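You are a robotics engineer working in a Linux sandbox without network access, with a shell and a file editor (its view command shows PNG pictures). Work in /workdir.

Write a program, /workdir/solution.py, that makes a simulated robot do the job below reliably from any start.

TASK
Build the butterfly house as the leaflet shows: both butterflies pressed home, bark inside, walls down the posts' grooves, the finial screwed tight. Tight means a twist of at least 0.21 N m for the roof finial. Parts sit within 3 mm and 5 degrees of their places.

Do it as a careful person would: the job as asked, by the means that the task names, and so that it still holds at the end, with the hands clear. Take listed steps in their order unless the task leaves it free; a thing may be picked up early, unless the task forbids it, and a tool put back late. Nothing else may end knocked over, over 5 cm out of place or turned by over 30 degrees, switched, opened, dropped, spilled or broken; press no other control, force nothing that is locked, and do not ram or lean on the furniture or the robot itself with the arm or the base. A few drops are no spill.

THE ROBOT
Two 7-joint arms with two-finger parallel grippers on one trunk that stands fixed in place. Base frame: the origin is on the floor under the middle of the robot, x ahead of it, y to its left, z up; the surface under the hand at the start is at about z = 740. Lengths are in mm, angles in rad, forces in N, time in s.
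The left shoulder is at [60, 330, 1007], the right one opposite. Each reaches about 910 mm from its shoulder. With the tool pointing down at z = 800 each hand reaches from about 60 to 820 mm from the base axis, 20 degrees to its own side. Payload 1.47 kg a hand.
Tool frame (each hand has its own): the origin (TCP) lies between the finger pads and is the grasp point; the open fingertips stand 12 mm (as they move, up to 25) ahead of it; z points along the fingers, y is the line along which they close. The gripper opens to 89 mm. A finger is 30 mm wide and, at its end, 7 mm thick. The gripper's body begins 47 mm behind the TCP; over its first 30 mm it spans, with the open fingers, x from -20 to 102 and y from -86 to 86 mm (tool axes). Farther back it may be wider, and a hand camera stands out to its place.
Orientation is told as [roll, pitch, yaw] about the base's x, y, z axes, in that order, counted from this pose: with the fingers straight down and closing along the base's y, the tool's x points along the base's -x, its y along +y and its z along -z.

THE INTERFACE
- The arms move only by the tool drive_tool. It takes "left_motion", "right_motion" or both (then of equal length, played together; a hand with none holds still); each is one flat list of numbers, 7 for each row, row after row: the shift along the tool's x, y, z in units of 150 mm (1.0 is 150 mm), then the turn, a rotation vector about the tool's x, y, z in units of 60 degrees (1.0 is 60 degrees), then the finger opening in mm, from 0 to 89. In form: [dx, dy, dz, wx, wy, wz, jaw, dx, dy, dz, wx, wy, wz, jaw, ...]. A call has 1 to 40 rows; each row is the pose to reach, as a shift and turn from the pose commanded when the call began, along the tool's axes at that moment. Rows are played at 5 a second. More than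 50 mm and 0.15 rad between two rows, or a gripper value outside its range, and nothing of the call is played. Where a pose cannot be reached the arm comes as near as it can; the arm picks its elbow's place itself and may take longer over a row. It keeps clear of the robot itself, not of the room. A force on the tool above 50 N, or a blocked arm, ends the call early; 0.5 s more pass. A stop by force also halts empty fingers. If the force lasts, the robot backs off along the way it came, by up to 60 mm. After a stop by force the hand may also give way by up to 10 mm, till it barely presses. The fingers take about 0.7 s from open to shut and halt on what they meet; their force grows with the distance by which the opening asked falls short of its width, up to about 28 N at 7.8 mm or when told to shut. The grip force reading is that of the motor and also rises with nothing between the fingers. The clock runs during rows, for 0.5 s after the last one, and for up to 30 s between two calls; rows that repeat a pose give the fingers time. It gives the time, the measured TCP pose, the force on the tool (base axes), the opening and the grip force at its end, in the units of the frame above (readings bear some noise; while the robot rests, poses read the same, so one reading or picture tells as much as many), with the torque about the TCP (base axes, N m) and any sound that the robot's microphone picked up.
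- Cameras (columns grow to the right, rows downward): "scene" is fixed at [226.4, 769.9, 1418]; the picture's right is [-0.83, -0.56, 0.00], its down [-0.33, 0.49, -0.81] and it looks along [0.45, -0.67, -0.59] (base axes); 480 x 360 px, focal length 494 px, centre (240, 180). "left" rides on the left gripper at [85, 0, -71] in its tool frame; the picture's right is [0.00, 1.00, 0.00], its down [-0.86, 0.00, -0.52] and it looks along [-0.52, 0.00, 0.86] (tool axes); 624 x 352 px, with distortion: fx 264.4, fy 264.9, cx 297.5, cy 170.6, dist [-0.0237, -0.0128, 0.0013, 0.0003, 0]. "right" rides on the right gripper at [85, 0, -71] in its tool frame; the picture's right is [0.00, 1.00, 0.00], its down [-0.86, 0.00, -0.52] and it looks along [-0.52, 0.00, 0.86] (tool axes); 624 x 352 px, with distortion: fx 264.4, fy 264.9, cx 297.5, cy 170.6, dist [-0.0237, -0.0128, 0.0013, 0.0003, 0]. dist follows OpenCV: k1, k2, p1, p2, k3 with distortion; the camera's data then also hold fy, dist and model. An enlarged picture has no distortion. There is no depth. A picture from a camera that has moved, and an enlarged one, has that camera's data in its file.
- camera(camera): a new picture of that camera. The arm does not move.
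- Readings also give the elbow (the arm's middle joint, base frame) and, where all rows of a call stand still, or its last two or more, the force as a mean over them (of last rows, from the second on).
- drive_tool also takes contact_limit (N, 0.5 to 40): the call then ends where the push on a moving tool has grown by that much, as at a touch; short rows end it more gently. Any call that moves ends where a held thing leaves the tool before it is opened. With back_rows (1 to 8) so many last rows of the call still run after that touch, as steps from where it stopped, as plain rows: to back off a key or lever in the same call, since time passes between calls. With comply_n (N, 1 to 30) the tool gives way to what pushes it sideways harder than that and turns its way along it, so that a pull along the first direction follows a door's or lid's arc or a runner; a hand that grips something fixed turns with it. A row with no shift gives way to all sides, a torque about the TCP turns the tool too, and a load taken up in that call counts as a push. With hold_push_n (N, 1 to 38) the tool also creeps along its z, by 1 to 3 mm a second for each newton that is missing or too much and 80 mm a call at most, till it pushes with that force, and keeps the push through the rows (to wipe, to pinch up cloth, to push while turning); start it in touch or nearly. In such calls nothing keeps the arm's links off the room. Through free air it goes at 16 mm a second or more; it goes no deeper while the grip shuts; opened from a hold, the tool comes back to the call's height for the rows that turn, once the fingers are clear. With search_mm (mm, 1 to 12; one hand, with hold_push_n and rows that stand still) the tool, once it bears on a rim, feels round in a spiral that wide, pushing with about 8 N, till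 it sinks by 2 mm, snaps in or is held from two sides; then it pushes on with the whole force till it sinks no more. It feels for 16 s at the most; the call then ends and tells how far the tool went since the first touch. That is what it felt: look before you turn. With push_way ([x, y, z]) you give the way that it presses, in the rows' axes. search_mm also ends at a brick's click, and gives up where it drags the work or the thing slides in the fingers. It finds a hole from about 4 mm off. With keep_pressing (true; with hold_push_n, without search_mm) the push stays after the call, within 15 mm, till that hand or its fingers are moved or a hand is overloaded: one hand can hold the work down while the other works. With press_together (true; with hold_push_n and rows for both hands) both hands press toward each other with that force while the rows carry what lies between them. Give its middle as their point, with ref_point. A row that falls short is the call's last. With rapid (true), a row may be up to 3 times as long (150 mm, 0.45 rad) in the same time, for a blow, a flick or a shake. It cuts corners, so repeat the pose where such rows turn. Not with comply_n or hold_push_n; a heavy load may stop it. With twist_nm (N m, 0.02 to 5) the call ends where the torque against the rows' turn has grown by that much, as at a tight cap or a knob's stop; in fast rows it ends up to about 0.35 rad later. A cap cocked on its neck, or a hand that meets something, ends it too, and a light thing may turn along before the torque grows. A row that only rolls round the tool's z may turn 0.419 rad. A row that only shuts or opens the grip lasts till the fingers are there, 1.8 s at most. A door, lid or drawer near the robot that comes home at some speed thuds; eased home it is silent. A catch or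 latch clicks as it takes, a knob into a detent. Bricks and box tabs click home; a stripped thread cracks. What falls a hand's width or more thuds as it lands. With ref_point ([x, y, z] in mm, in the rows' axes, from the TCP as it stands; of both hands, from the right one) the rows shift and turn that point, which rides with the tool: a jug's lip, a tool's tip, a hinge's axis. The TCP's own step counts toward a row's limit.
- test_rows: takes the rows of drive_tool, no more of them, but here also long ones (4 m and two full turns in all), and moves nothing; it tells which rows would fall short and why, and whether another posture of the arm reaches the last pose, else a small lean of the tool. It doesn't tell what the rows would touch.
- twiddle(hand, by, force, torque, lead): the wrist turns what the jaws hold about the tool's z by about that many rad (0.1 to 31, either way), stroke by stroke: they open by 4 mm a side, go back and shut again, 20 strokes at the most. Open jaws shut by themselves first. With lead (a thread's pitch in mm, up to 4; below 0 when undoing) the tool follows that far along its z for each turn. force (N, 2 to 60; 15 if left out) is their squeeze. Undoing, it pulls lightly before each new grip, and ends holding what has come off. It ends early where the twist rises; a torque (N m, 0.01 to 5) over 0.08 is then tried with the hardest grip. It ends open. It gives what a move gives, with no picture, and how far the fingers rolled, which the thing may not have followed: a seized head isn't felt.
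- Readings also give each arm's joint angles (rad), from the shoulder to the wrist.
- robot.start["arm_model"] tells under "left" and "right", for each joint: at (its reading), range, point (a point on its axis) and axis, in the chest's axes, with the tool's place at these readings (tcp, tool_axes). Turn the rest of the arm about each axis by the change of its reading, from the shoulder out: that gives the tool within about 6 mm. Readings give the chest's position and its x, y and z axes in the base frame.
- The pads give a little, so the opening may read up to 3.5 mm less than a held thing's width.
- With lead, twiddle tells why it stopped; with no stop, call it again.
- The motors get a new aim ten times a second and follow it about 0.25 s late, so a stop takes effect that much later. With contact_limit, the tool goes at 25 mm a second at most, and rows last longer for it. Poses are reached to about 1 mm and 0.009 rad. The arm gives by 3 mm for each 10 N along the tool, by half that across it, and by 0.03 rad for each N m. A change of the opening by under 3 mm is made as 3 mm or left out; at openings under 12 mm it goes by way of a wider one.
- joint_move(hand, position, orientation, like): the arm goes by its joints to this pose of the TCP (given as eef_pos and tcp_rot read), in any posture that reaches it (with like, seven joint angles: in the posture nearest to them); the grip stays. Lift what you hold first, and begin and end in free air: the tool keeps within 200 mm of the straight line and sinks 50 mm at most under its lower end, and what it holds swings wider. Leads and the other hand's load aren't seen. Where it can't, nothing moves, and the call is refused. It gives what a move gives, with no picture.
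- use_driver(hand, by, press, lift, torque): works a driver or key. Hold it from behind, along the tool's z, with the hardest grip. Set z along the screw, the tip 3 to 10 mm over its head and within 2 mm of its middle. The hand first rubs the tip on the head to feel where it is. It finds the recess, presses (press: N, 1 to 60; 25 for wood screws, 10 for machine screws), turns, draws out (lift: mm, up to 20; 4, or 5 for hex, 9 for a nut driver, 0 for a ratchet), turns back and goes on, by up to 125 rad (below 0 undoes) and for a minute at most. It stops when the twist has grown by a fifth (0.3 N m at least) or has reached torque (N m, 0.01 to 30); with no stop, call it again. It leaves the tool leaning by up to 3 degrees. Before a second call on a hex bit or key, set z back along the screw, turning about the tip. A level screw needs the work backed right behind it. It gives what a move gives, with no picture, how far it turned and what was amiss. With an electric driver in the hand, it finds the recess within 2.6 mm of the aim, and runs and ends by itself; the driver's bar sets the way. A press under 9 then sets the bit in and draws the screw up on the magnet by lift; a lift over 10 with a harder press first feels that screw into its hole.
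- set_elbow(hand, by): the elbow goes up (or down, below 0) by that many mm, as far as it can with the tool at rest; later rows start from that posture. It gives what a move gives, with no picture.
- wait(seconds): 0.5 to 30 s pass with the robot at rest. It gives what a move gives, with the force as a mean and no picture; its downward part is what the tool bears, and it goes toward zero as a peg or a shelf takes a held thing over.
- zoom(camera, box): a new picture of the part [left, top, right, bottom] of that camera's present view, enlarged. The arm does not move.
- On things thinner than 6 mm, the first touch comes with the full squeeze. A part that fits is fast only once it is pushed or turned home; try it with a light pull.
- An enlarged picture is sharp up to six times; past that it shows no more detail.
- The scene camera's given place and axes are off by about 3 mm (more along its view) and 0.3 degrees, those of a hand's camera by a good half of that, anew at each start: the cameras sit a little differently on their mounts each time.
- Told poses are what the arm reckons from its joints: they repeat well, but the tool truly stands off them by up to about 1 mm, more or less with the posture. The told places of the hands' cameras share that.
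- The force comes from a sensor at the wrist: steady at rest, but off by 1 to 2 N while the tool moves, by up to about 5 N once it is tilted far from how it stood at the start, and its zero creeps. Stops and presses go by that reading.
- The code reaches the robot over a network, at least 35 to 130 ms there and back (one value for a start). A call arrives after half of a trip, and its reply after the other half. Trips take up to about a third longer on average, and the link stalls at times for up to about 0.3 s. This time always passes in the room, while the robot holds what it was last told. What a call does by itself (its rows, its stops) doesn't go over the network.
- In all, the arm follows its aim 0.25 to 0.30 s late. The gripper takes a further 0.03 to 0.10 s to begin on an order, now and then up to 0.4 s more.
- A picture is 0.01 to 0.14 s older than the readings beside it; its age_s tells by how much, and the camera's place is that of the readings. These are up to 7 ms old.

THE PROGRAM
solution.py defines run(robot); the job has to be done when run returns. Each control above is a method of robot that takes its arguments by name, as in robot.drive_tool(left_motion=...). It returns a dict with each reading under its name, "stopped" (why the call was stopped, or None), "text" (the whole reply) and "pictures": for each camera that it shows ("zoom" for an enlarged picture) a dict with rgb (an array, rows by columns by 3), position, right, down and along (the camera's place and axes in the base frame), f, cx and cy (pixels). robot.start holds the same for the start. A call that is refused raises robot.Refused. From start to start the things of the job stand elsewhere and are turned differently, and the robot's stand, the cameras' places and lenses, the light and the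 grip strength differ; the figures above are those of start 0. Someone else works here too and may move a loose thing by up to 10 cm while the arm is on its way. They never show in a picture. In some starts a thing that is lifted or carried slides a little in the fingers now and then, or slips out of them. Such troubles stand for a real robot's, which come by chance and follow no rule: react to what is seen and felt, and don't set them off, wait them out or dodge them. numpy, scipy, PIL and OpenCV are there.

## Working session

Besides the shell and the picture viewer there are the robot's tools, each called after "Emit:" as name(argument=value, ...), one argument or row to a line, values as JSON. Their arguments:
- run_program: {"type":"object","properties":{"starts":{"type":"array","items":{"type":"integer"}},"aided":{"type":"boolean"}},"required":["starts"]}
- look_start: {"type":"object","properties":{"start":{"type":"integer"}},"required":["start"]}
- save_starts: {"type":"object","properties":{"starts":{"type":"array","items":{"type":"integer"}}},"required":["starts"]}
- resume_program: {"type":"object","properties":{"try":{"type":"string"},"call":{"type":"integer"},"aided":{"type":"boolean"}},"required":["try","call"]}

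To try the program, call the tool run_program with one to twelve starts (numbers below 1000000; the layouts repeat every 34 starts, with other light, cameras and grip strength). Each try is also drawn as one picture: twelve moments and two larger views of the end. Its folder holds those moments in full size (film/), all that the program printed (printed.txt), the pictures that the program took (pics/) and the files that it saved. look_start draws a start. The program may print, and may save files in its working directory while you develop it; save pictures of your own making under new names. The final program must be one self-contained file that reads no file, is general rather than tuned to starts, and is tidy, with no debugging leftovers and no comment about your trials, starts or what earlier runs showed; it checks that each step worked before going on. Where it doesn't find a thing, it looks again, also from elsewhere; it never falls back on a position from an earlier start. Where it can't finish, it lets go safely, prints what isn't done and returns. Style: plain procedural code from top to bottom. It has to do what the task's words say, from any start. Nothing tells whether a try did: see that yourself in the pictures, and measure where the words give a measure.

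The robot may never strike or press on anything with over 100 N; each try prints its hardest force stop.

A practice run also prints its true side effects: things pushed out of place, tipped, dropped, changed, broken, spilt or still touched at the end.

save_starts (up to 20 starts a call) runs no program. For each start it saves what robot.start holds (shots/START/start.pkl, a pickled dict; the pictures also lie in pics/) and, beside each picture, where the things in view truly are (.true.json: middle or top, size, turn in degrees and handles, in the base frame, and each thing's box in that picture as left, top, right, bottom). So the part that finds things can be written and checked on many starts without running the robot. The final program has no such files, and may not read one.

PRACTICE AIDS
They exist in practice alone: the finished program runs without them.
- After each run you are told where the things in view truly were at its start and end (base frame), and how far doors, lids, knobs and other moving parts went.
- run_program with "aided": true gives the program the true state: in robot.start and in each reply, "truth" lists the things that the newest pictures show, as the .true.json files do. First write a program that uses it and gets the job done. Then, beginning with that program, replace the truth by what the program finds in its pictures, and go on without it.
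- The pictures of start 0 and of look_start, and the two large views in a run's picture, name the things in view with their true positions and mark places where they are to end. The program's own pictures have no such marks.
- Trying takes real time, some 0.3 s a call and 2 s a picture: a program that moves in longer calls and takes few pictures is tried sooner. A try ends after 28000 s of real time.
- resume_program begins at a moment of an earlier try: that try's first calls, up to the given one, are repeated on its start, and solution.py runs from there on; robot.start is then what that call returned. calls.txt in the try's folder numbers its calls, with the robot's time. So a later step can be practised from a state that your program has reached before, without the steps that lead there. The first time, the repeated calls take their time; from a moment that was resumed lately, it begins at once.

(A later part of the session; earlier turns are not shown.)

```bash
cd /workdir; cat src/f_plan.py
```

```text
# ---------------------------------------------------------------- choosing grasps and places to change grip

# A handle: its centre, the axis along which the jaws close, the width there, and pairs of the tool's lean about that
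# axis and how far the fingertips go past the centre. The shallow ones are for a part that lies flat.
HANDLES = {
    "floor": [((0, 0, 218), rot(Z * a * DEG) @ X, 6, ((0, 18), (20, 16), (-20, 16))) for a in (60, 90, 120)],
    "post": [((0, 0, z), axis, 20, [(side * lean, depth) for lean, depth in leans for side in (-1, 1) if lean or side > 0])
             for axis in (X, Y) for z, leans in ((137, ((0, 16), (22, 14), (45, 12))),
                                                 (128, ((45, -2), (65, 2), (90, 7.5))), (60, ((90, 7.5),)))],
    **dict.fromkeys(WALLS, [((0, 0, 129), X, 80, ((0, 9), (10, 8), (20, 7), (30, 6), (40, 5), (60, 5))),
                            ((0, 0, 129), X, 80, ((90, 1.5), (70, -3))), ((0, 0, 50), X, 80, ((90, 1.5), (90, 10)))]),
    "bark": [((0, 0, 101), X, 40, ((0, 14), (20, 13), (35, 12), (50, 10), (70, 10), (90, 3), (65, -2.7), (45, -8.7))),
             ((10, 0, 104), Y, 10, ((35, 10), (50, 10), (70, 10))), ((0, 0, 35), X, 40, ((90, 3), (90, 10)))],
    "roof": [((0, 0, 60), X, 32, ((0, 11), (20, 6), (35, 2)))],
    "cup": [((0, 0, 22), X, 30, ((0, 7), (20, 2), (45, 2), (70, 4), (90, 10), (110, 4), (135, 2))),
            ((0, 0, 10), X, 30, ((135, 6), (180, 12)))],
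    "finial": [((0, 0, 11), X, 28.6, ((0, 8), (70, 7), (90, 8), (110, 7), (130, 3))),
               ((0, 0, 15), X, 28.6, ((30, 5), (45, 2), (60, 4)))],
    **dict.fromkeys(BUTTERFLIES, [((0, 4, 54), X, 47.5, [(lean, 8) for lean in range(-100, 81, 20)]),
                                  ((0, 0, 33), X, 14, ((-90, 6), (90, 6), (-110, 5))), ((0, 0, 10), X, 13.4, ((-100, 4), (100, 4))),
                                  ((0, 1, 52), Y, 33.5, ((0, 12), (-20, 12), (20, 12), (-80, 6), (80, 6)))]),
}
TOPS = {**dict.fromkeys(BUTTERFLIES, 57.5), **dict.fromkeys(WALLS, 149)}
BACK_OFF = 60
RISE = 35
# Where the hands may meet, and how far they lean forward there.
MEETINGS = (((600, 0, 1090), 0), ((620, 0, 1090), 30), ((540, -100, 1070), 15), ((540, 100, 1070), 15), ((600, 0, 1140), 55))
ANYWHERE = dict(pose=pose((570, 0, TABLE)), place=dict(sunk=0), cost=50)


def odd_handles(kind):
    """Further handles, by which a part can be picked up however it has fallen."""
    if kind in BUTTERFLIES:
        leans = [(75, 2.5), (90, 2.5), (90, 5), (105, 2.5), (105, 5), (120, 2), (145, 8), (165, 8)]
        return [(13 * Z, rot(Z * a * DEG) @ X, 13.4, leans) for a in range(0, 360, 15)]
    (half_x, half_y, length), handles = SHAPES[kind]["corners"].max(0), []
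    for axis, width, half in ((X, 2 * half_x, half_y), (Y, 2 * half_y, half_x)) if kind in LONG else ():
        inset = min(half, 10)
        for z, side in itertools.product(np.linspace(24, length - 18, 6), (1, -1) if kind == "post" else (1,)):
            leans = [(side * lean, (inset - 1.5 - 13 * abs(np.cos(lean * DEG))) / np.sin(lean * DEG)) for lean in (70, 90, 110)]
            leans += [(side * lean, 9) for lean in (50, 70, 90, 110, 130)]
            handles.append((z * Z - side * (half - inset) * np.cross(Z, axis), axis, width, leans))
        for z, ahead in ((length - 12, 0), (22, 180)):
            handles.append((z * Z, axis, width, [(ahead + lean, 6) for lean in (-30, 0, 30)]))
    return handles


@functools.cache
def grasps(kind, odd=False, slack=14):
    """The ways to hold a part: the tool's pose in the part's frame, the openings, and how awkward that is."""
    found = []
    for centre, axis, width, leans in odd_handles(kind) if odd else HANDLES[kind]:
        for (lean, depth), side in itertools.product(leans, (1, -1)):
            if lean == 0 and side < 0 and kind in SYMMETRY:
                continue
            z = rot(axis * lean * DEG) @ -Z
            H = pose(centre + z * (depth - tip_reach(width)), np.c_[np.cross(side * axis, z), side * axis, z])
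            foot = at(inv(H @ CAMERA), (0, 0, 0))
            hidden_foot = abs(foot[1]) > 0.6 * foot[2] or unit(at(H, CAMERA[:3, 3]))[2] > np.cos(12 * DEG)
            awkward = 6 - depth / 4 + norm(centre - SHAPES[kind]["middle"]) / 50 if odd \
                else abs(lean) / 25 + 1.5 * hidden_foot + max(0, -depth) / 4
            found.append(dict(tool=H, width=width, open=min(89, round(width) + slack), lean=abs(lean), odd=odd,
                              number=(odd, len(found)), cost=awkward + 14 - slack))
    return found


def held_grasp(thing):
    return dict(thing["grasp"], tool=inv(thing["grip"]))


def spot(kind, T, base, sunk, drops=(0,)):
    """A place for a part: its alike poses, what it sits in and how deep. Drops are heights to let it slide from."""
    turns = np.arange(0, 360, 360 / SYMMETRY.get(kind, 1))
    if len(turns) > 4 and abs(T[2, 2]) < 0.8:
        turns = np.add.outer((0, 180), (0, -12, 12, -24, 24)).ravel() - np.arctan2(T[2, 0], T[2, 1]) / DEG
    poses = [T @ yawed(turn) for turn in turns]
    if kind in ("bark", "back wall") and T[2, 2] < 0.8:
        poses += [upended(kind, U) for U in poses]
    return dict(poses=poses, base=base, sunk=sunk, drops=drops, cost=0)


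def origin(base):
    return base["pose"] if base else np.eye(4)


def present_pose(thing):
    return at_rest(thing)[0] if thing["kind"] in LONG and not (thing["base"] or thing["held"]) else thing["pose"]


def present_spot(thing):
    deep = thing["base"] is not None and thing["base"]["kind"] == "floor" and thing["kind"] in ("roof", "finial")
    return spot(thing["kind"], present_pose(thing), thing["base"], TABLE + 244 - thing["pose"][2, 3] if deep else 10)


def tool_path(grasp, T, rise):
    """The tool's poses at a part, backed off from it and raised with it."""
    U = T @ grasp["tool"]
    return [U, U @ pose((0, 0, -BACK_OFF)), shifted(U, rise * Z)]


def room_for(grasp, path, others):
    """The least room that the gripper has along such a path."""
    there, back, raised = path
    opened = np.array([shifted(there, k * (back - there)[:3, 3]) for k in (0, 0.3, 0.6, 1)])
    shut = np.array([shifted(there, k * (raised - there)[:3, 3]) for k in (0, 0.15, 0.5, 1)])
    room = clearance(placed(opened[0], gripper_balls(grasp["open"])), others, 6.0)
    if room > -3:
        room = min(clearance(placed(poses, gripper_balls(gap)), others, 6.0).min()
                   for poses, gap in ((opened, grasp["open"]), (shut, round(grasp["width"]))))
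    return room


def foot_of(kind, T):
    corners = SHAPES[kind]["corners"]
    return at(T, corners[corners[:, 2] < 15])


def way_at(thing, place, hand, grasp):
    """The best way for a hand to take or leave a part at a place with a grasp, or None."""
    others, ways = obstacles(thing, *members(thing)) + place.get("arm", []), []
    for T in place["poses"]:
        if (T @ grasp["tool"])[2, 2] > 0.2:
            continue
        for drop in place["drops"]:
            path = tool_path(grasp, shifted(T, drop * Z), place["sunk"] + RISE - drop)
            if not within_reach(hand, path):
                break
            room = room_for(grasp, path, others)
            if room > 0:
                arm = reach(hand, path, others)
                if arm:
                    mouth = foot_of(thing["kind"], shifted(T, (place["sunk"] + 10) * Z))[::3]
                    unseen = hidden(mouth, at(path[2], CAMERA[:3, 3]), blockers(thing)).mean() if place["base"] else 0
                    failures = sum(0.6 + 1.5 * (number == grasp["number"]) for used, number in thing["failed"] if used == hand)
                    ways.append(dict(hand=hand, grasp=grasp, pose=T, seat=inv(origin(place["base"])) @ T, drop=drop,
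                                     postures=arm[0], place=place,
                                     cost=arm[1] + grasp["cost"] / 2 + place["cost"] + 2 / (room + 1) + drop / 20
                                     + 2 * unseen + failures))
                break
    return cheapest(ways)


def cost(chain):
    """What a chain of ways to take and to leave a part costs, with the turns of the wrist between them."""
    return sum(way["cost"] for way in chain) + sum(abs(pick["postures"][2, 6] - drop["postures"][2, 6]) / 3
                                                   for pick, drop in zip(chain[::2], chain[1::2])
                                                   if "postures" in pick and "postures" in drop)


def cheapest(ways):
    return min(filter(None, ways), key=lambda way: way["cost"], default=None)


def is_free(thing, T, base):
    """Whether a part has room at this pose in a base."""
    others = [t for t in obstacles(thing, base) if t["base"] is not base]
    return clearance(placed(T, part_balls(thing["kind"])), others, 1.0, -np.inf) > 0 \
        and all(norm((t["pose"] - T)[:3, 3]) > 8 for t in members(base) if t is not thing)


def table_spots(thing, rest, others, count):
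    """The roomiest spots on the table for a part that rests in this way."""
    grid = np.array(list(itertools.product(range(470, 760, 25), range(-450, 451, 25), [TABLE])))
    balls = placed(np.array([shifted(rest, point) for point in grid]), part_balls(thing["kind"])[::3])
    room = clearance(balls, others, 75.0, -np.inf)
    merit = room - np.abs(grid[:, 1]) / 20 - np.abs(grid[:, 0] - 560) / 10
    merit[(room < 15) | (balls[..., 0].min(1) < 425)] = -np.inf
    for rank in range(count):
        if np.isfinite(merit.max()):
            best = grid[merit.argmax()]
            merit[norm(grid - best) < 105] = -np.inf
            yield dict(spot(thing["kind"], shifted(rest, best), None, 0), cost=rank / 12)


def standing_places(thing, *reserved):
    """Free seats in the racks and free spots on the table where a part can be stood and taken anew."""
    kind, places = thing["kind"], []
    yaws = range(0, 360, {"post": 90, **dict.fromkeys(BUTTERFLIES, 45)}.get(kind, 360))
    for rack in things_of(*SEATS):
        for kinds, seat in SEATS[rack["kind"]] if rack["pose"] is not None else ():
            if kind in kinds and is_free(thing, rack["pose"] @ seat, rack):
                places += [spot(kind, rack["pose"] @ seat @ yawed(yaw), rack, 20 - seat[2, 3]) for yaw in yaws]
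    if kind in ("cup", "finial", "roof"):
        places += table_spots(thing, np.eye(4), obstacles(thing) + list(reserved), 14)
    return places


def lying_places(thing, *reserved):
    """Free spots on the table where a part can be laid and taken anew."""
    kind, others = thing["kind"], obstacles(thing) + list(reserved)
    rests = [resting(kind, *rest) for rest in RESTS.get(kind, ())[:2] if 0 < rest[0] < 180]
    return [place for rest in rests for yaw in range(0, 360, 45) for place in table_spots(thing, yawed(yaw) @ rest, others, 3)]


def hand_over_ways(thing, giver, taker):
    """The way for one hand to hold out a part and the way for the other to take it, or None. The hands meet in a V."""
    (hand, grasp), (other, second) = giver, taker
    A, B = grasp["tool"], second["tool"]
    if hand == other or not -0.85 < A[:3, 2] @ B[:3, 2] < 0.65 or any(
            clearance(placed(B, gripper_balls(gap, True)), [gripper_at(A, width)], 6.0, -np.inf) < 5
            for gap, width in ((second["open"], round(grasp["width"])), (round(second["width"]), grasp["open"]))):
        return None
    down, across = unit(A[:3, 2] + B[:3, 2]), unit(A[:3, 2] - B[:3, 2]) * SIDE[other]
    level = pose(turn=np.array([np.cross(down, across), across, -down])) @ pose(-(A + B)[:3, 3] / 2)
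    for place, lean in MEETINGS:
        T = pose(place, rot(-Y * lean * DEG)) @ level
        meeting = dict(spot(thing["kind"], T, None, -RISE), poses=[T], cost=1)
        if clearance(placed(T, part_balls(thing["kind"])), obstacles(thing), 50.0) > 35:
            offer = way_at(thing, meeting, hand, grasp)
            way = offer and way_at(thing, dict(meeting, arm=arm_at(hand, offer["postures"][0])[1:]), other, second)
            if way:
                return [offer, way]
    return None


def will_do(kind, grasp):
    """Whether a grasp serves for a part's last move: the finial is turned, a butterfly pressed."""
    if kind in BUTTERFLIES:
        return grasp["width"] == 33.5 and grasp["lean"] < 30
    return not grasp["odd"] and (kind != "finial" or grasp["tool"][2, 2] < -np.cos(4 * DEG))


def moves_to(thing, places):
    """All single moves that bring a part to one of these places."""
    picks = filter(None, (way_at(thing, present_spot(thing), hand, grasp) for hand in HANDS for grasp in grasps(thing["kind"])))
    return [(pick, drop) for pick in picks for place in places
            for drop in [way_at(thing, place, pick["hand"], pick["grasp"])] if drop]


def can_carry(thing, pick, drop):
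    """Whether a part and what sits in it have a free way from where they are taken to where they are left."""
    H = pick["grasp"]["tool"]
    groups = [gripper_balls(pick["grasp"]["open"], True)] + load_balls(thing, inv(H), -(pick["pose"] @ H)[2, :3])
    return find_way(pick["hand"], pick["postures"][2], drop["postures"][2], groups,
                    obstacles(thing, *members(thing)), sway_of(thing), 4) is not None


def route(thing, goal, effort):
    """The cheapest way to bring a part to its goal: a list of (way to take, way to leave).

    Effort 0 allows one move, 1 up to four, and 2 odd grasps as well. With 3 the part is just put down anywhere else."""
    kind = thing["kind"]
    holds = [(hand, grasp) for hand in HANDS for grasp in grasps(kind)]
    fresh = range(len(holds))
    if thing["held"]:
        holds.append((thing["held"], held_grasp(thing)))
    elif effort > 1 and not thing["base"]:
        holds += [(hand, grasp) for hand in HANDS for sort in ((True, 14), (False, 7), (True, 7)) for grasp in grasps(kind, *sort)]
    places = [present_spot(thing), goal]

    @functools.cache
    def way(place, hold):
        if place == 0 and thing["held"]:
            return dict(cost=0) if hold == len(holds) - 1 else None
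        return way_at(thing, places[place], *holds[hold])

    @functools.cache
    def numbers(means):
        first = len(places)
        places.extend(means(thing))
        return range(first, len(places))

    def extended(chains, wanted, means):
        longer = {}
        if means is hand_over_ways:
            for hold, before in itertools.product(wanted, sorted(chains, key=lambda hold: cost(chains[hold]))):
                if hold not in longer and (ways := hand_over_ways(thing, holds[before], holds[hold])):
                    longer[hold] = chains[before] + ways
            return longer
        for place in numbers(means):
            arrivals = [chain + [way(place, hold)] for hold, chain in chains.items() if way(place, hold)]
            for hold in wanted if arrivals else ():
                if way(place, hold):
                    chain = min(arrivals, key=cost) + [way(place, hold)]
                    longer[hold] = min(longer.get(hold, chain), chain, key=cost)
        return longer

    last = [hold for hold, (hand, grasp) in enumerate(holds)
            if will_do(kind, grasp) and thing["failed"].count((hand, grasp["number"])) < 2 and way(1, hold)]
    chains = {hold: [way(0, hold)] for hold in range(len(holds)) if last and way(0, hold)}
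    if effort == 3:
        return [(min(chains.values(), key=cost)[0], ANYWHERE)] if chains and not thing["base"] else []
    ends = {hold: chain for hold, chain in chains.items() if hold in last}
    all_means = [standing_places] + [hand_over_ways] * (kind in LONG + BUTTERFLIES) + [lying_places] * (kind in SMALL)
    unreached, last = [hold for hold in fresh if hold not in chains], [hold for hold in last if hold in fresh]
    for more in (2, 1, 0) if effort and last else ():
        chains = dict(sorted(chains.items(), key=lambda item: cost(item[1]))[:24])
        for means in all_means:
            ends = ends or extended(chains, last, means)
        if more and not ends:
            chains = {hold: chain for means in all_means[::-1] for hold, chain in extended(chains, unreached, means).items()}
            unreached = [hold for hold in unreached if hold not in chains]
    chain = min((chain + [way(1, hold)] for hold, chain in ends.items()), key=cost, default=[])
    return list(zip(chain[::2], chain[1::2]))


def ways_to_press(thing, home):
    """The ways in which a hand can push on a part's top with its shut fingertips; upright if it can, else leaning."""
    above = max(0, (thing["pose"] - home)[2, 3])
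    for leans in ((0,), (20, -20)):
        ways = []
        for lean, turn, hand in itertools.product(leans, range(0, 360, 30), HANDS):
            H = pose(TOPS[thing["kind"]] * Z, rot(X * lean * DEG) @ DOWN) @ pose((0, 6.6 * np.sign(lean), -tip_reach(0)))
            ways.append(way_at(thing, dict(spot(thing["kind"], home, None, above + 10), poses=[home @ yawed(turn)]), hand,
                               dict(tool=H, width=0, open=0, cost=0, number=None)))
        if any(ways):
            break
    return list(filter(None, ways))


def way_to_drag(thing):
    """How shut fingertips can drag a part, by its top, to where it has more room: the hand, its poses and its postures."""
    kind, T, others = thing["kind"], thing["pose"], obstacles(thing)
    skin, balls, middle = at(T, SHAPES[kind]["skin"]), placed(T, part_balls(kind)), at(T, SHAPES[kind]["middle"])
    shifts = np.array([length * rot(Z * heading * DEG) @ X for heading in range(0, 360, 15) for length in (45, 70, 100)])
    rooms = clearance(balls + np.multiply.outer(np.linspace(0, 1, 7), np.c_[shifts, 0 * shifts[:, 0]])[:, :, None], others, 55.0, -np.inf)
    merit = rooms[-1] - norm(middle + shifts - (middle + shifts).clip((500, -350, 0), (680, 350, 2000))) / 3 - norm(shifts) / 10
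    merit[(rooms.min(0) < np.minimum(rooms[0], 0) - 1.5) | (middle[0] + shifts[:, 0] < 445)] = -np.inf
    low_end = T[:3, 2] * SHAPES[kind]["size"] * (kind in LONG) * (-0.3 if T[2, 2] > 0 else 0.3)
    points = [np.r_[p[:2], skin[norm((skin - p)[:, :2]) < 14, 2].max()] for p in (middle, middle + low_end, middle - low_end)]
    for by, point in itertools.product(shifts[np.argsort(-merit)[:min(12, np.isfinite(merit).sum())]], points):
        ways = []
        for heading, lean, hand in itertools.product(range(0, 360, 30), (0, 25), HANDS):
            U = leaning(point, heading, lean, 180) @ pose((0, 0, -tip_reach(0)))
            path = [U, shifted(U, BACK_OFF * Z), shifted(U, by / 2), shifted(U, by), shifted(U, by + BACK_OFF * Z)]
            if within_reach(hand, path) and clearance(placed(np.array(path), gripper_balls(0, True)), others, 2.0, -np.inf).min() > 0:
                if arm := reach(hand, path, others):
                    ways.append(dict(hand=hand, pose=U, by=by, postures=arm[0], cost=arm[1] + lean / 10))
        if ways:
            return cheapest(ways)
    return None


def goal_for(seat, floor):
    kind, T, sunk = seat
    return spot(kind, floor["pose"] @ T, floor, sunk, (33, 39, 46, 56) if kind in WALLS else (0,))
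```

```bash
cd /workdir; cat src/g_hands.py
```

```text
# ---------------------------------------------------------------- taking and leaving a part

# Where a hand looks from at the rod, as the part that it holds will hide it; along the tool's axes.
PEEKS = {"roof": ((0, 140, 5), (0, -140, 5)), "finial": ((0, 0, -15),)}
ROD_END = list(itertools.product((-25, 25), (-25, 25), (205, 250)))
GIVE = 0.3


def refit_held(thing, views):
    """Fits the pose of a part in the fingers, in which it may have slid, swung or spun. Tells whether it is there."""
    U, known = tool(thing["held"]), blockers(thing)
    axes, pads = np.kron(np.eye(2), U[:3, :3]), at(U, (0, 0, 12))
    down = U[2, 1] * U[:3, 1] - Z
    best = None
    tries = [(1, 0, 0, 0)] + [(4, slide, 0, 0) for slide in (0, 9, 18)] + [(4, 0, swung, 0) for swung in (15, -15, 32, -32)]
    tries += [(4, 0, 0, side * spun) for spun in range(7, 90, 7) for side in (1, -1) if thing["kind"] == "floor"]
    for wider, slide, swung, spun in tries:
        if best is None or best["match"] < (0.65 if swung or spun else 0.8 if slide else 0.9):
            errors = axes @ np.diag([1.5 * wider, 1, 1.5 * wider, 0.7 * DEG, 2 * wider * DEG, 1.5 * DEG])
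            T = shifted(turned(U @ thing["grip"] @ yawed(spun), swung * DEG * U[:3, 1], pads), slide * down)
            fit = fit_edges(SHAPES[thing["kind"]], T, errors, views, known, pads, 2)
            best = fit if best is None or fit["match"] > best["match"] + 0.02 and fit["length"] > best["length"] / 2 else best
    if best["match"] > 0.45:
        thing["grip"] = inv(U) @ best["pose"]
    return best["match"] > 0.45


def trim(hand, goal, point):
    """Steers the tool until a point that it carries is where it would be with the tool at this pose."""
    for _ in range(3):
        steer(hand, goal, speed=25, contact_limit=6)
        rest()
        if norm((at(tool(hand), point) - at(goal, point))[:2]) < 0.5:
            break


def holds(hand, width):
    return abs(float(reading(hand, "finger_gap")) - width) < 3.5


def check_grip(thing):
    thing["pose"] = tool(thing["held"]) @ thing["grip"]
    if not holds(thing["held"], thing["grasp"]["width"]):
        lose(thing)
        raise Trouble(f"the {thing['kind']} slipped out of the fingers")


def check_base(base, views):
    """Notes anew the pose of what a part goes into; where these views do not show it, the other hand looks."""
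    if not refit(base, views):
        check_ahead(views[0]["hand"], [base])


def look_closely(thing, hand):
    """Notes a part's pose anew, and that of what it sits in, from a hand that is near it."""
    kind, base = thing["kind"], thing["base"]
    views = close_views(hand, kind, thing["pose"])
    if base:
        refit(base, views[:1] + [zoom(hand, at(base["pose"], SHAPES[base["kind"]]["corners"][:8]), 1.1)])
    elif not at_rest(thing)[1] and sees(OTHER[hand], thing["pose"][:3, 3]):
        views = close_views(OTHER[hand], kind, thing["pose"])[:1] + views
    if not refit(thing, views):
        lose(thing)
        raise Trouble(f"the {kind} is not where it was")
    return views


def close_on(thing, way, T):
    """Moves the open fingers in round a part at this pose, and shuts them."""
    hand, grasp = way["hand"], way["grasp"]
    there, back, _ = tool_path(grasp, T, 0)
    steer(hand, back, speed=60)
    rest()
    if steer(hand, there, contact_limit=5) or apart(tool(hand), there)[0] < 2.5:
        set_gap(hand, 0)
    if NOW["gap"][hand] or not holds(hand, grasp["width"]):
        set_gap(hand, grasp["open"])
        glide(hand, back)
        thing["failed"] += ((hand, grasp["number"]),)
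        raise Trouble(f"the fingers did not get hold of the {thing['kind']}")
    thing.update(held=hand, grip=inv(tool(hand)) @ T, grasp=grasp, base=None)


def grip(thing, way, watched):
    """Looks at a part from close by and grips it. Tells whether it was still where the plan had it."""
    hand, grasp, kind = way["hand"], way["grasp"], thing["kind"]
    park(OTHER[hand], (watched + thing["pose"][:3, 3]) / 2)
    set_gap(hand, grasp["open"])
    travel(hand, way["postures"][1])
    views = look_closely(thing, hand)
    rivals = twins(kind, thing["pose"]) if kind not in BIG else []
    if len(rivals) > 1:
        fits = [fit_edges(SHAPES[kind], T, doubt(1, 1, 1), views, blockers(thing), searches=1) for T in rivals]
        if best_fit(fits)["match"] > fits[0]["match"] + 0.02:
            seat_in(thing, thing["base"], best_fit(fits)["pose"])
            return False
    T = alike(kind, present_pose(thing), way["pose"])
    path = tool_path(grasp, T, way["place"]["sunk"] + RISE)
    distance, angle = apart(path[1], tool(hand))
    if distance > 15 or angle > 12 or room_for(grasp, path, obstacles(thing, *members(thing))) < -1.2:
        return False
    close_on(thing, way, T)
    return True


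def take(thing, way, watched):
    """Grips a part and lifts it clear. Tells whether it was still where the plan had it."""
    hand, leans = way["hand"], not at_rest(thing)[1]
    if not grip(thing, way, watched):
        return False
    glide(hand, shifted(NOW["aim"][hand], (way["place"]["sunk"] + RISE) * Z), speed=60, **dict(contact_limit=8) if leans else {})
    check_grip(thing)
    return True


def hand_over(thing, offer, way):
    """Passes a held part to the other hand."""
    giver, taker, kind = offer["hand"], way["hand"], thing["kind"]
    travel(giver, offer["postures"][0])
    check_grip(thing)
    set_gap(taker, way["grasp"]["open"])
    travel(taker, way["postures"][1])
    check_grip(thing)
    there = refit_held(thing, [zoom(hand, at(thing["pose"], SHAPES[kind]["corners"]), 1.3) for hand in (giver, taker)])
    T = alike(kind, tool(giver) @ thing["grip"], way["pose"])
    distance, angle = apart(T, way["pose"])
    if not there or distance > 30 or angle > 15:
        raise Trouble(f"the {kind} does not sit in the fingers as it should")
    close_on(thing, way, T)
    set_gap(giver, offer["grasp"]["open"])
    glide(giver, NOW["aim"][giver] @ pose((0, 0, -BACK_OFF)), speed=60)
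    check_grip(thing)


def watch(hand, points):
    """Takes a free hand to where its camera sees these points best, across the other camera's line of sight."""
    middle, known = points.mean(0), blockers(load(OTHER[hand])) + arm_blockers(OTHER[hand])
    across = unit(at(tool(OTHER[hand]), CAMERA[:3, 3]) - middle)

    def merit(T):
        eye = at(T, CAMERA[:3, 3])
        return (1 - hidden(points, eye, known).mean()) * min(1, 1.3 * norm(np.cross(unit(eye - middle), across)))

    stands = [facing((x, SIDE[hand] * y, 1120), middle) for x, y in ((420, 490), (640, 380), (330, 260), (680, 170), (500, 100))]
    now = merit(tool(hand)) * (unit(middle - tool(hand)[:3, 3]) @ (tool(hand) @ CAMERA)[:3, 2] > 0.92)
    for T in sorted(stands, key=merit, reverse=True):
        if now > 0.7 or merit(T) < now + 0.15:
            break
        if clearance(placed(T, riders(hand)), obstacles() + arm_things(OTHER[hand]), 60.0) > 50:
            with contextlib.suppress(Trouble):
                go_to(hand, T)
                break


def side_view(hand, base, points):
    """A view of a seat from the other hand, its camera's place set right by what the seat is in."""
    view = zoom(hand, points, 1.3)
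    fit = fit_edges(model_of(base), base["pose"], doubt(2.5, 0.25, 0.25), [view], blockers(base, *members(base)), points.mean(0), 2)
    if fit["match"] < 0.5 or fit["length"] < 200:
        return []
    from_base = view["from base"] @ fit["pose"] @ inv(base["pose"])
    return [dict(view, eye=inv(from_base)[:3, 3], **{"from base": from_base})]


def line_up(thing, way):
    """Brings a held part right over its seat, by sight. Returns the seat's pose."""
    hand, kind, base, sunk = way["hand"], thing["kind"], way["place"]["base"], way["place"]["sunk"]
    for _ in range(4):
        rest()
        check_grip(thing)
        now = tool(hand) @ thing["grip"]
        foot = foot_of(kind, now)
        joint = np.r_[foot, foot - (20 * Z if not base else (now - base["pose"] @ way["seat"])[2, 3] * Z - (sunk - 5) * Z)]
        views = [zoom(hand, np.r_[joint, at(now, SHAPES[kind]["corners"])], 1.15)]
        if base:
            if SHAPES[kind]["size"] > 100:
                views.append(zoom(hand, joint, 1.4))
            if kind not in PEEKS:
                check_base(base, views + [zoom(hand, at(base["pose"], SHAPES[base["kind"]]["corners"][:8]), 1.1)])
            watch(OTHER[hand], np.r_[foot, foot + 15 * Z, foot - 9 * Z])
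            views += [dict(view, stand=views[0]["stand"]) for view in side_view(OTHER[hand], base, joint)]
        if not refit_held(thing, views):
            raise Trouble(f"the {kind} does not sit in the fingers as it should")
        now = tool(hand) @ thing["grip"]
        T = alike(kind, origin(base) @ way["seat"], now)
        hover = shifted(T, (sunk + 10) * Z)
        distance, angle = apart(hover, now)
        path = tool_path(held_grasp(thing), shifted(T, way["drop"] * Z), sunk + RISE - way["drop"])
        if distance > RISE + 30 or angle > 25 or room_for(held_grasp(thing), path, obstacles()) < (-2.5 if base else -5):
            raise Trouble(f"the {kind} has to be brought to its place anew")
        if distance < 4 and angle < 2:
            return T
        steer(hand, hover @ inv(thing["grip"]), speed=25, contact_limit=6)
        if not base:
            return T
    raise Trouble(f"the {kind} could not be lined up")


def press(hand, force, rows=5):
    """Pushes straight down with a force."""
    play(hand, [NOW["aim"][hand]] * rows, hold_push_n=force, push_way=(-tool(hand)[2, :3]).tolist())


def push_felt(hand):
    rest()
    return reading(hand, "ft_force")[2]


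def likeliest_offset(touches):
    """Where a seat most likely is, from where a part has met its rim: near the seat it sits lower, on its chamfer."""
    grid = np.mgrid[-4:4.1:0.25, -4:4.1:0.25].reshape(2, -1).T
    misfit = (norm(grid) / 1.5) ** 2
    if len(touches):
        off = norm(grid[:, None] - touches[:, :2])
        misfit += (touches[:, 2] + (2.4 - off).clip(0)).var(1) * len(touches) / 0.09 + 8 * np.exp(-(off / 0.8) ** 2).sum(1)
    return grid[misfit.argmin()]


def lower(thing, way, T):
    """Lowers a held part into its seat; where it meets the rim, it tries again a little to the side."""
    hand, sunk, drop = way["hand"], way["place"]["sunk"], way["drop"]
    unloaded = push_felt(hand)

    def move(height, aside, **options):
        return steer(hand, shifted(T, (*aside, height)) @ inv(thing["grip"]), **options)

    def offset():
        return (tool(hand) @ thing["grip"] - T)[:3, 3]

    if not sunk:
        move(-6, (0, 0), speed=10, contact_limit=3)
    else:
        touches, rim = [], sunk
        inside = sunk - (2.5 if thing["kind"] == "finial" else 5)
        for _ in range(8):
            aside = likeliest_offset(np.array(touches))
            trim(hand, shifted(T, (*aside, rim + 3)) @ inv(thing["grip"]), thing["grip"][:3, 3])
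            move(sunk - 7, aside, speed=6, contact_limit=3)
            check_grip(thing)
            if offset()[2] > inside:
                press(hand, 6)
            if offset()[2] < inside:
                break
            touches.append(offset() - (0, 0, GIVE * (reading(hand, "ft_force")[2] - unloaded) / 3))
            rim = max(sunk, offset()[2])
            move(rim + 3, offset()[:2], speed=25)
        else:
            return False
        if thing["kind"] == "finial":
            return True
        if offset()[2] > drop + 12:
            move(drop + 6, offset()[:2], contact_limit=5)
        move(drop or -1.5, offset()[:2], speed=8, contact_limit=4)
        for _ in range(3):
            if offset()[2] > drop + 3:
                press(hand, 8)
    check_grip(thing)
    push = push_felt(hand) - unloaded
    if push > 4:
        glide(hand, shifted(NOW["aim"][hand], GIVE * (push - 2) * Z))
    return offset()[2] < drop + (40 if drop else 6)


def let_go(thing, base, T):
    """Opens the fingers, draws them back and looks where the part has come to rest."""
    hand, kind = thing["held"], thing["kind"]
    height = (tool(hand) @ thing["grip"] - T)[2, 3]
    set_gap(hand, thing["grasp"]["open"])
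    seat_in(thing, base, T)
    glide(hand, NOW["aim"][hand] @ pose((0, 0, -BACK_OFF)), speed=80)
    if kind in WALLS and base and base["kind"] == "floor":
        views = close_views(hand, kind, T)
        refit(base, views)
        fits = [fit_edges(SHAPES[kind], shifted(thing["pose"], k * height * Z), doubt(0.7, 0.3, 0.5, 5), views, blockers(thing),
                          searches=2) for k in (0, 0.5, 1)]
        fit = max(fits, key=lambda fit: fit["match"] + 0.05 * (fit is fits[0]))
        if fit["match"] < 0.4:
            lose(thing)
            raise Trouble(f"the {kind} is not in its grooves")
        seat_in(thing, base, fit["pose"])
    elif not is_fixed(thing):
        look_closely(thing, hand)


def carry(thing, way):
    """Carries a held part to a place and lowers it. Returns its pose there."""
    hand, kind, base, height = way["hand"], thing["kind"], way["place"]["base"], way["place"]["sunk"] + RISE
    hover = shifted(origin(base) @ way["seat"], height * Z) @ inv(thing["grip"])
    peeks = PEEKS.get(kind) if base else None
    arms = np.concatenate([follow(hand, way["postures"][2:], hover @ pose(peek)) for peek in peeks or [(0, 0, 0)]])
    if not np.isfinite(arms).any():
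        raise Trouble(f"the {kind} cannot be brought there as it is held")
    travel(hand, arms[np.nan_to_num(strain(arms) + arms[:, 0] * 0, nan=np.inf, posinf=99).argmin()])
    if peeks:
        check_base(base, [zoom(hand, at(base["pose"], corners), 1.2) for corners in (model_of(base)["corners"], ROD_END)])
        steer(hand, shifted(base["pose"] @ way["seat"], height * Z) @ inv(thing["grip"]), speed=80)
    T = line_up(thing, way)
    NOW["heard"] = ""
    if not lower(thing, way, T):
        steer(hand, shifted(T, height * Z) @ inv(thing["grip"]), speed=60)
        raise Trouble(f"the {kind} would not go in")
    return T


def put_down(thing):
    """Lowers a held part on to a free spot of the table, however it hangs, and lets go."""
    hand = thing["held"]
    refit_held(thing, [zoom(hand, at(tool(hand) @ thing["grip"], SHAPES[thing["kind"]]["corners"]), 1.5)])
    start, others = tool(hand), obstacles() + arm_things(OTHER[hand])
    others += [dict(t, pose=t["was"]) for t in lost() if t["was"] is not None]
    height = start[2, 3] - lowest(hand) + TABLE + RISE
    poses = np.array([pose((x, y, height), start[:3, :3]) for x in range(470, 760, 25) for y in range(-450, 451, 25)])
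    balls = placed(poses, riders(hand)[::3])
    merit = clearance(balls, others, 70.0, -np.inf) - norm(poses[:, :3, 3] - start[:3, 3]) / 10 - 99 * (balls[..., 0].min(1) < 380)
    for T in poses[np.argsort(-merit)[:40:4]]:
        with contextlib.suppress(Trouble):
            go_to(hand, T)
            break
    steer(hand, shifted(tool(hand), (TABLE - 25 - lowest(hand)) * Z), speed=15, contact_limit=4)
    set_gap(hand, thing["grasp"]["open"])
    thing["pose"] = tool(hand) @ thing["grip"]
    lose(thing)
    glide(hand, NOW["aim"][hand] @ pose((0, 0, -BACK_OFF)), speed=60)


def drag(thing, way):
    """Drags a part over the table with the shut fingertips."""
    hand = way["hand"]
    park(OTHER[hand], way["pose"][:3, 3])
    set_gap(hand, 0)
    travel(hand, way["postures"][1])
    before = thing["pose"]
    look_closely(thing, hand)
    if apart(before, thing["pose"])[0] < 8:
        steer(hand, shifted(way["pose"], 12 * Z), contact_limit=4)
        steer(hand, shifted(way["pose"], -6 * Z), speed=8, contact_limit=2)
        play(hand, [shifted(NOW["aim"][hand], way["by"] * k) for k in np.linspace(-0.2, 1, 20).clip(0)],
             hold_push_n=4, push_way=(-tool(hand)[2, :3]).tolist())
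        steer(hand, shifted(tool(hand), BACK_OFF * Z), speed=60)
        thing.update(pose=shifted(before, way["by"]), drags=thing["drags"] + 1)
        lose(thing)


def push_home(thing, home, force):
    """Pushes on a part's top with the shut fingertips, until it snaps in or the force is reached.

    Returns how far the part then stands above its home."""
    way = min(ways_to_press(thing, home), default=None,
              key=lambda way: way["cost"] + norm(way["postures"][2] - reading(way["hand"], "joint angles")))
    if way is None:
        NOW.pop("site")
        raise Trouble(f"no hand can press on the {thing['kind']}")
    hand, floor, above = way["hand"], thing["base"], max(0, (thing["pose"] - home)[2, 3])
    seat = inv(floor["pose"]) @ way["pose"] @ way["grasp"]["tool"]
    park(OTHER[hand], home[:3, 3])
    set_gap(hand, 0)
    travel(hand, way["postures"][2])
    check_base(floor, [zoom(hand, at(floor["pose"], SHAPES["floor"]["corners"][:8]), 1.1)])
    there = floor["pose"] @ seat
    steer(hand, shifted(there, (above + 12) * Z), contact_limit=5)
    unloaded, NOW["heard"] = push_felt(hand), ""
    steer(hand, shifted(there, -4 * Z), speed=12, contact_limit=3)
    for _ in range(24):
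        snapped = "snap" in NOW["heard"]
        if push_felt(hand) - unloaded > force - 5:
            break
        glide(hand, shifted(NOW["aim"][hand], -2 * Z))
        if snapped:
            break
    above = (tool(hand) - there)[2, 3]
    steer(hand, shifted(there, (max(0, above) + BACK_OFF) * Z), speed=80)
    return above
```

```bash
cd /workdir; cat src/h_build.py; cat make.py; cat allsmoke.sh brief.sh show.sh seg.sh
```

```text
# ---------------------------------------------------------------- the job

PITCH = 1.0
THREAD = 6.0
TIGHT = 0.24
TORQUES = (0.3, 0.35, 0.4)


def open_seats(step, floor):
    return [seat for seat in step if not any(t["done"] and norm((t["seat"] - seat[1])[:3, 3]) < 8 for t in members(floor))]


def is_over(thing, seat, floor):
    """Whether a part is in this seat of the floor, though it may still have to be sent home."""
    kind, middle = thing["kind"], SHAPES[thing["kind"]]["middle"]
    if thing["base"] is not floor or kind != seat[0]:
        return False
    home = alike(kind, seat[1], thing["seat"])
    x, y, z = at(thing["seat"], middle) - at(home, middle)
    aside, above = (5, 125) if kind in WALLS else {"finial": (5, 14), "roof": (4, 4.5)}.get(kind, (2.5, 4.5))
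    return np.hypot(x, y) < aside and z < above and apart(home, thing["seat"])[1] < (8 if kind == "finial" else 4)


def note_done(thing, seat, floor):
    seat_in(thing, floor, floor["pose"] @ alike(seat[0], seat[1], inv(floor["pose"]) @ thing["pose"]))
    thing["done"] = True


def next_route(seats, floor):
    """The part to move next, its seat, its route and the effort. Easy routes come first, and the far posts."""
    held = [t for t in NOW["things"] if t["held"]]
    if all(seat[0] == "post" for seat in seats):
        seats = sorted(seats, key=lambda seat: -sum(norm((t["pose"] - floor["pose"] @ seat[1])[:3, 3])
                                                    for t in things_of("post") if not t["done"] and t["pose"] is not None))
    for effort in range(4):
        for seat in seats:
            routes = [(thing, seat, route(thing, goal_for(seat, floor), effort), effort) for thing in held or things_of(seat[0])
                      if thing["kind"] == seat[0] and not thing["done"] and thing["pose"] is not None
                      and is_free(thing, floor["pose"] @ seat[1], floor)]
            routes = [r for r in routes if r[2]]
            if routes:
                return min(routes, key=lambda r: sum(map(cost, r[2])))
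    return None


def in_the_way(floor, T):
    """The small parts that lie where the floor would."""
    return [t for t in obstacles(floor) if t["kind"] in SMALL and t["base"] is None
            and clearance(placed(t["pose"], part_balls(t["kind"])), [dict(floor, pose=T)], 20.0, -np.inf) < 14]


def move_aside(thing, reserved):
    """The best move that puts a part out of the way, if it can be so that it is ready for its last move."""
    last = [(hand, grasp) for hand in HANDS for grasp in grasps(thing["kind"]) if will_do(thing["kind"], grasp)]
    places = standing_places(thing, reserved)
    ready = [place for place in places if any(way_at(thing, place, *hold) for hold in last)]
    return min(moves_to(thing, ready) or moves_to(thing, places + lying_places(thing, reserved)), key=cost, default=None)


def rehearse(floor, T):
    """Plans the job with the floor at this pose. Returns how many seats would stay open, and the moves that lay it there."""
    saved, moves, missed = [dict(t) for t in NOW["things"]], [], 0
    for thing in in_the_way(floor, T) + [floor] if T is not floor["pose"] else ():
        if thing is floor:
            ranked = sorted(moves_to(floor, [spot("floor", T, None, 0)]), key=cost)
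            move = next((move for move in ranked[:4] if can_carry(floor, *move)), None)
        else:
            move = move_aside(thing, dict(floor, pose=T))
        if move is None:
            missed = np.inf
            break
        moves.append((thing, *move))
        seat_in(thing, move[1]["place"]["base"], move[1]["pose"])
    for step in STEPS if not missed else ():
        while found := next_route(open_seats(step, floor), floor):
            set_pose(found[0], T @ found[1][1])
            note_done(*found[:2], floor)
            missed += 0.2 * max(0, found[3] - 1)
            missed += found[0]["kind"] in BUTTERFLIES and not ways_to_press(found[0], found[0]["pose"])
        missed += len(open_seats(step, floor))
    for thing, state in zip(NOW["things"], saved):
        thing.update(state)
    return missed, moves


def floor_spots(floor):
    """Spots for the floor, those first at which both hands can work well."""
    outline = np.array([(x, y, 12, 0) for x in range(-72, 73, 9) for y in range(-132, 67, 9)
                        if abs(x) == 72 or y in (-132, 66) or x % 36 == (y + 105) % 36 == 0], float)
    grid = np.array(list(itertools.product(range(490, 620, 10), range(-200, 221, 15), range(-180, 180, 10))))
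    poses = np.array([yawed(yaw, (x, y, TABLE)) for x, y, yaw in grid])
    balls, others = placed(poses, outline), obstacles(floor, *members(floor))
    room = clearance(balls, [t for t in others if t["kind"] not in SMALL], 70.0, -np.inf)
    costs = np.abs(grid[:, 0] - 530) / 25 + np.abs(np.abs(grid[:, 2]) - 90) / 20 + 60 / room.clip(1) \
        + norm(poses[:, :3, 3] - floor["pose"][:3, 3]) / 150 + norm(poses[:, :3, 0] - floor["pose"][:3, 0]) / 3
    for thing in others:
        if thing["kind"] in SMALL:
            costs += 1.5 * (clearance(balls, [thing], 20.0, -np.inf) < 15)
    costs[(room < 10) | (balls[..., 0].min(1) < 410)] = np.inf
    while np.isfinite(costs.min()):
        best = poses[costs.argmin()]
        yield best
        costs[(norm(poses[:, :3, 3] - best[:3, 3]) < 35) & (poses[:, :3, 0] @ best[:3, 0] > 0.93)] = np.inf


def site_floor(floor):
    """Lays the floor where the hands can reach all of the house."""
    least, plan = np.inf, []
    for T in [floor["pose"]] * at_rest(floor)[1] + list(itertools.islice(floor_spots(floor), 12)):
        if least > 0.1 and not things_of("roof")[0]["done"]:
            missed, moves = rehearse(floor, T)
            missed += 0.05 * bool(moves) + 0.5 * (T[0, 3] > 595 and not members(floor))
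            if missed < least:
                least, plan = missed, moves
    for thing, pick, drop in plan:
        if not take(thing, pick, drop["pose"][:3, 3]):
            return
        let_go(thing, drop["place"]["base"], carry(thing, drop))
        if apart(thing["pose"], drop["pose"])[0] > 12:
            return
    if least < 1 or not plan:
        NOW["site"] = floor["pose"]


def hold_down(hand, floor):
    """Holds the house still for the other hand, by pressing on its roof from the side with the shut fingertips."""
    others = obstacles() + arm_things(OTHER[hand]) + [dict(kind="whirl", pose=tool(OTHER[hand]))]
    ways = []
    for face, skew, lean, roll in itertools.product(range(0, 360, 90), (-30, 0, 30), (75, 85), (0, 90, 270)):
        T = floor["pose"] @ yawed(face) @ leaning((-56, 0, 206), skew, lean, roll) @ pose((0, 0, -tip_reach(0)))
        path = [T, T @ pose((0, 0, -BACK_OFF)), shifted(T, -14 * Z)]
        room = clearance(placed(np.array(path[:2]), gripper_balls(0)), others, 10.0).min()
        arm = reach(hand, path, others) if room > 2 else None
        if arm:
            ways.append((arm[1] + abs(skew) / 30 + 6 / room + norm(arm[0][1] - reading(hand, "joint angles")) / 3, path, arm[0]))
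    if not ways:
        raise Trouble("the house cannot be held")
    _, (T, back, _), arm = min(ways, key=lambda way: way[0])
    set_gap(hand, 0)
    travel(hand, arm[1])
    steer(hand, T, contact_limit=5)
    steer(hand, shifted(T, -22 * Z), speed=10, contact_limit=3)
    play(hand, [NOW["aim"][hand]] * 10, hold_push_n=14, push_way=(-tool(hand)[2, :3]).tolist(), keep_pressing=True)
    return T, back


def turn_finial(thing, by, torque):
    """Turns the finial down the rod, stroke by stroke. Tells whether it met resistance."""
    hand = thing["held"]
    reply = order("twiddle", hand=hand, by=by, lead=PITCH, force=15, torque=torque)
    NOW["aim"][hand], NOW["gap"][hand] = tool(hand), thing["grasp"]["open"]
    thing["sunk"] += reply["fingers rolled"] / (2 * np.pi) * PITCH
    return bool(reply["stopped"])


def twist_taken(thing):
    """The twist that the finial takes from the hardest grip."""
    hand, twists = thing["held"], [0]
    start = NOW["aim"][hand]
    rest()
    slack = reading(hand, "moment")[2]
    set_gap(hand, 0)
    for turn in (4, 8, 12) if holds(hand, thing["grasp"]["width"]) else ():
        play(hand, [start @ yawed(turn)])
        twists.append(reading(hand, "moment")[2] - slack)
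    set_gap(hand, thing["grasp"]["open"])
    glide(hand, start)
    return max(twists)


def screw_on(thing, floor, home):
    """Screws the gripped finial tight and lets go. Its first turns centre the house, which is then held still."""
    helper, way_back = OTHER[thing["held"]], ()
    if thing["sunk"] < 1:
        turn_finial(thing, 12, TORQUES[0])
    with contextlib.suppress(Trouble):
        way_back = hold_down(helper, floor)
    for torque in TORQUES:
        while thing["sunk"] < THREAD + 3 and not turn_finial(thing, 14, torque):
            pass
        thing["done"] = thing["sunk"] > THREAD - 2.5 and twist_taken(thing) > TIGHT
        if thing["done"]:
            break
    for T in way_back:
        steer(helper, T, speed=60)
    let_go(thing, floor, home)
    if not thing["done"]:
        thing["sunk"] = min(thing["sunk"], THREAD)
        raise Trouble("the finial is not tight")


def send_home(thing, seat, floor):
    """Presses a part that is in its seat all the way down."""
    kind, home = thing["kind"], floor["pose"] @ alike(seat[0], seat[1], thing["seat"])
    if kind == "finial":
        way = cheapest(way_at(thing, present_spot(thing), hand, grasp)
                       for hand in HANDS for grasp in grasps(kind) if will_do(kind, grasp))
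        if way is None or not grip(thing, way, home[:3, 3]):
            raise Trouble("the finial could not be gripped on its rod")
        screw_on(thing, floor, floor["pose"] @ seat[1])
    elif kind in BUTTERFLIES:
        if push_home(thing, home, 44) > 1.5 and "snap" not in NOW["heard"]:
            raise Trouble(f"the {kind} did not snap in")
    elif kind in WALLS and (thing["pose"] - home)[2, 3] > 2.5:
        if push_home(thing, home, 15) > 2.5:
            raise Trouble(f"the {kind} sticks in its grooves")
    note_done(thing, seat, floor)


def make_move(seats, floor):
    """Takes one part one move nearer to its seat."""
    for thing, seat in itertools.product(members(floor), seats):
        if not thing["done"] and is_over(thing, seat, floor):
            return send_home(thing, seat, floor)
    found = next_route(seats, floor)
    if found is None:
        for thing in things_of(*(seat[0] for seat in seats)) * (not any(map(load, HANDS))):
            if thing["pose"] is not None and not thing["base"] and thing["drags"] < 4 and (way := way_to_drag(thing)):
                return drag(thing, way)
        NOW.pop("site")
        for thing in NOW["things"]:
            thing["failed"] = ()
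        raise Trouble("no part can be brought to its seat")
    thing, _, ((pick, drop), *later), _ = found
    if thing["held"]:
        park(OTHER[thing["held"]], drop["pose"][:3, 3])
    elif not take(thing, pick, drop["pose"][:3, 3] + drop["place"]["sunk"] * Z):
        return
    if drop is ANYWHERE:
        return put_down(thing)
    if later and "arm" in later[0][0]["place"]:
        return hand_over(thing, drop, later[0][0])
    T = carry(thing, drop)
    if not later and thing["kind"] == "finial":
        thing["sunk"] = 0
        return screw_on(thing, floor, T)
    thing["done"] = not later and thing["kind"] in BUTTERFLIES and "snap" in NOW["heard"]
    let_go(thing, drop["place"]["base"], T)


def work_on(seats, floor, troubles):
    """Makes the next move, after clearing up what the last troubles have left."""
    for thing in filter(None, map(load, HANDS)):
        check_grip(thing)
        if troubles and not lost():
            thing["failed"] += ((thing["held"], thing["grasp"]["number"]),)
    if (troubles or lost()) and not look_for_lost() and any(t["kind"] in ("floor", *(s[0] for s in seats)) for t in lost()):
        raise Trouble("not found: " + ", ".join(t["kind"] for t in lost()))
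    sited = "site" in NOW and apart(NOW["site"], floor["pose"])[0] < 15
    for thing in filter(None, map(load, HANDS)):
        if "site" not in NOW or troubles > 3:
            return put_down(thing)
    if sited or any(map(load, HANDS)):
        make_move(seats, floor)
    else:
        site_floor(floor)


def build():
    """Works through the leaflet, for as long as it gets on."""
    floor, troubles, idle, most = things_of("floor")[0], 0, 0, 0
    while idle < 16 and (seats := next(filter(None, (open_seats(step, floor) for step in STEPS)), None)):
        try:
            work_on(seats, floor, troubles)
            troubles = 0
        except Trouble as trouble:
            print(f"{trouble}; trying again")
            troubles += 1
        done = sum(t["done"] for t in NOW["things"])
        idle, most = (idle + 1) * (done <= most), max(done, most)


def begin(robot):
    NOW.clear()
    NOW.update(robot=robot, read=dict(robot.start), things=[], heard="", wood={}, gauged=set(), **{"at rest": True})
    NOW.update(aim={hand: tool(hand) for hand in HANDS}, gap=dict.fromkeys(HANDS, 89), mount=dict.fromkeys(HANDS, np.zeros(3)))
    add_thing("leaflet", pose((LEAFLET, 0, TABLE)))
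    add_thing("floor")
    for kind, stock in STOCK.items():
        rack = add_thing(kind)
        for part, (_, seat) in zip(stock, SEATS[kind]):
            add_thing(part, None, rack, seat)
    for kind in ("roof", *BUTTERFLIES, "cup", "finial"):
        add_thing(kind)


def run(robot):
    begin(robot)
    build()
    for hand in HANDS:
        with contextlib.suppress(Trouble):
            if load(hand):
                put_down(load(hand))
            rise(hand)
            park(hand)
    missing = [seat[0] for step in STEPS for seat in open_seats(step, things_of("floor")[0])]
    print("Not done: " + ", ".join(missing) if missing else "The butterfly house is built.")
"make.py: the final file. make.py dev: the same with logging (a frozen copy of src)"
import sys,glob,shutil,os,time
if len(sys.argv)>1:
    d='/workdir/tmp/frozen%d'%time.time();shutil.copytree('/workdir/src',d)
    open('/workdir/solution.py','w').write("""import sys,os; sys.path.insert(0,'/workdir'); os.environ['SRC']='%s'
import dev as D
def run(robot):
    if 'left' not in robot.start.get('pictures',{}): robot.start['pictures']=D.pickle.load(open('/workdir/shots/%%d/start.pkl'%%(D.start_no()%%34),'rb'))['pictures']
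    D.spy();D.narrate();%s;D.run(robot);D.verdict();D.log('NOTE end',[t['kind'] for t in D.NOW['things'] if not t['done']][5:])
"""%(d,sys.argv[2] if len(sys.argv)>2 else "pass"))
else: open('/workdir/solution.py','w').write(''.join(open(f).read() for f in sorted(glob.glob('/workdir/src/*.py'))))
#!/bin/bash
# allsmoke.sh N... : two at a time
export OMP_NUM_THREADS=1
printf "%s\n" "$@" | xargs -P 2 -I{} sh -c 'python smoke.py {} 2>&1 | tail -3 | cut -c1-200'
#!/bin/bash
# brief.sh RUNPREFIX : troubles and verdicts
for d in runs/$1_start*; do echo "== $d $(tail -1 $d/log.txt | cut -c1-60)"; grep -E "TROUBLE|VERDICT|TWIDDLE|put down|thud|crack" $d/log.txt | sed -E "s/ f \[.*m \[[^]]*\]//; s/TROUBLE //; s/ +/ /g" | cut -c1-${2:-170} | head -${3:-14}; done
#!/bin/bash
# show.sh run  : the main events
grep -E "MOVE|TRUE|VERDICT|PUSHED|TWIDDLE|LEFT|TROUBLE|NO ROUTE|NOT SEEN|SEAT|heard|NOTE" runs/$1/log.txt | sed -E "s/ f \[.*m \[[^]]*\]//" | cut -c1-${2:-130}
#!/bin/bash
sed -E 's/ m \[[^]]*\]//; s/the force on the tool changed by as much as/STOP/; s/\{.contact_limit.: ([0-9])\}/c\1/; s/ err \[[^]]*\]//; s/ +/ /g' runs/$1/log.txt | awk -v a=$2 -v b=$3 '$1>=a && $1<=b' | cut -c1-${4:-150}
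```

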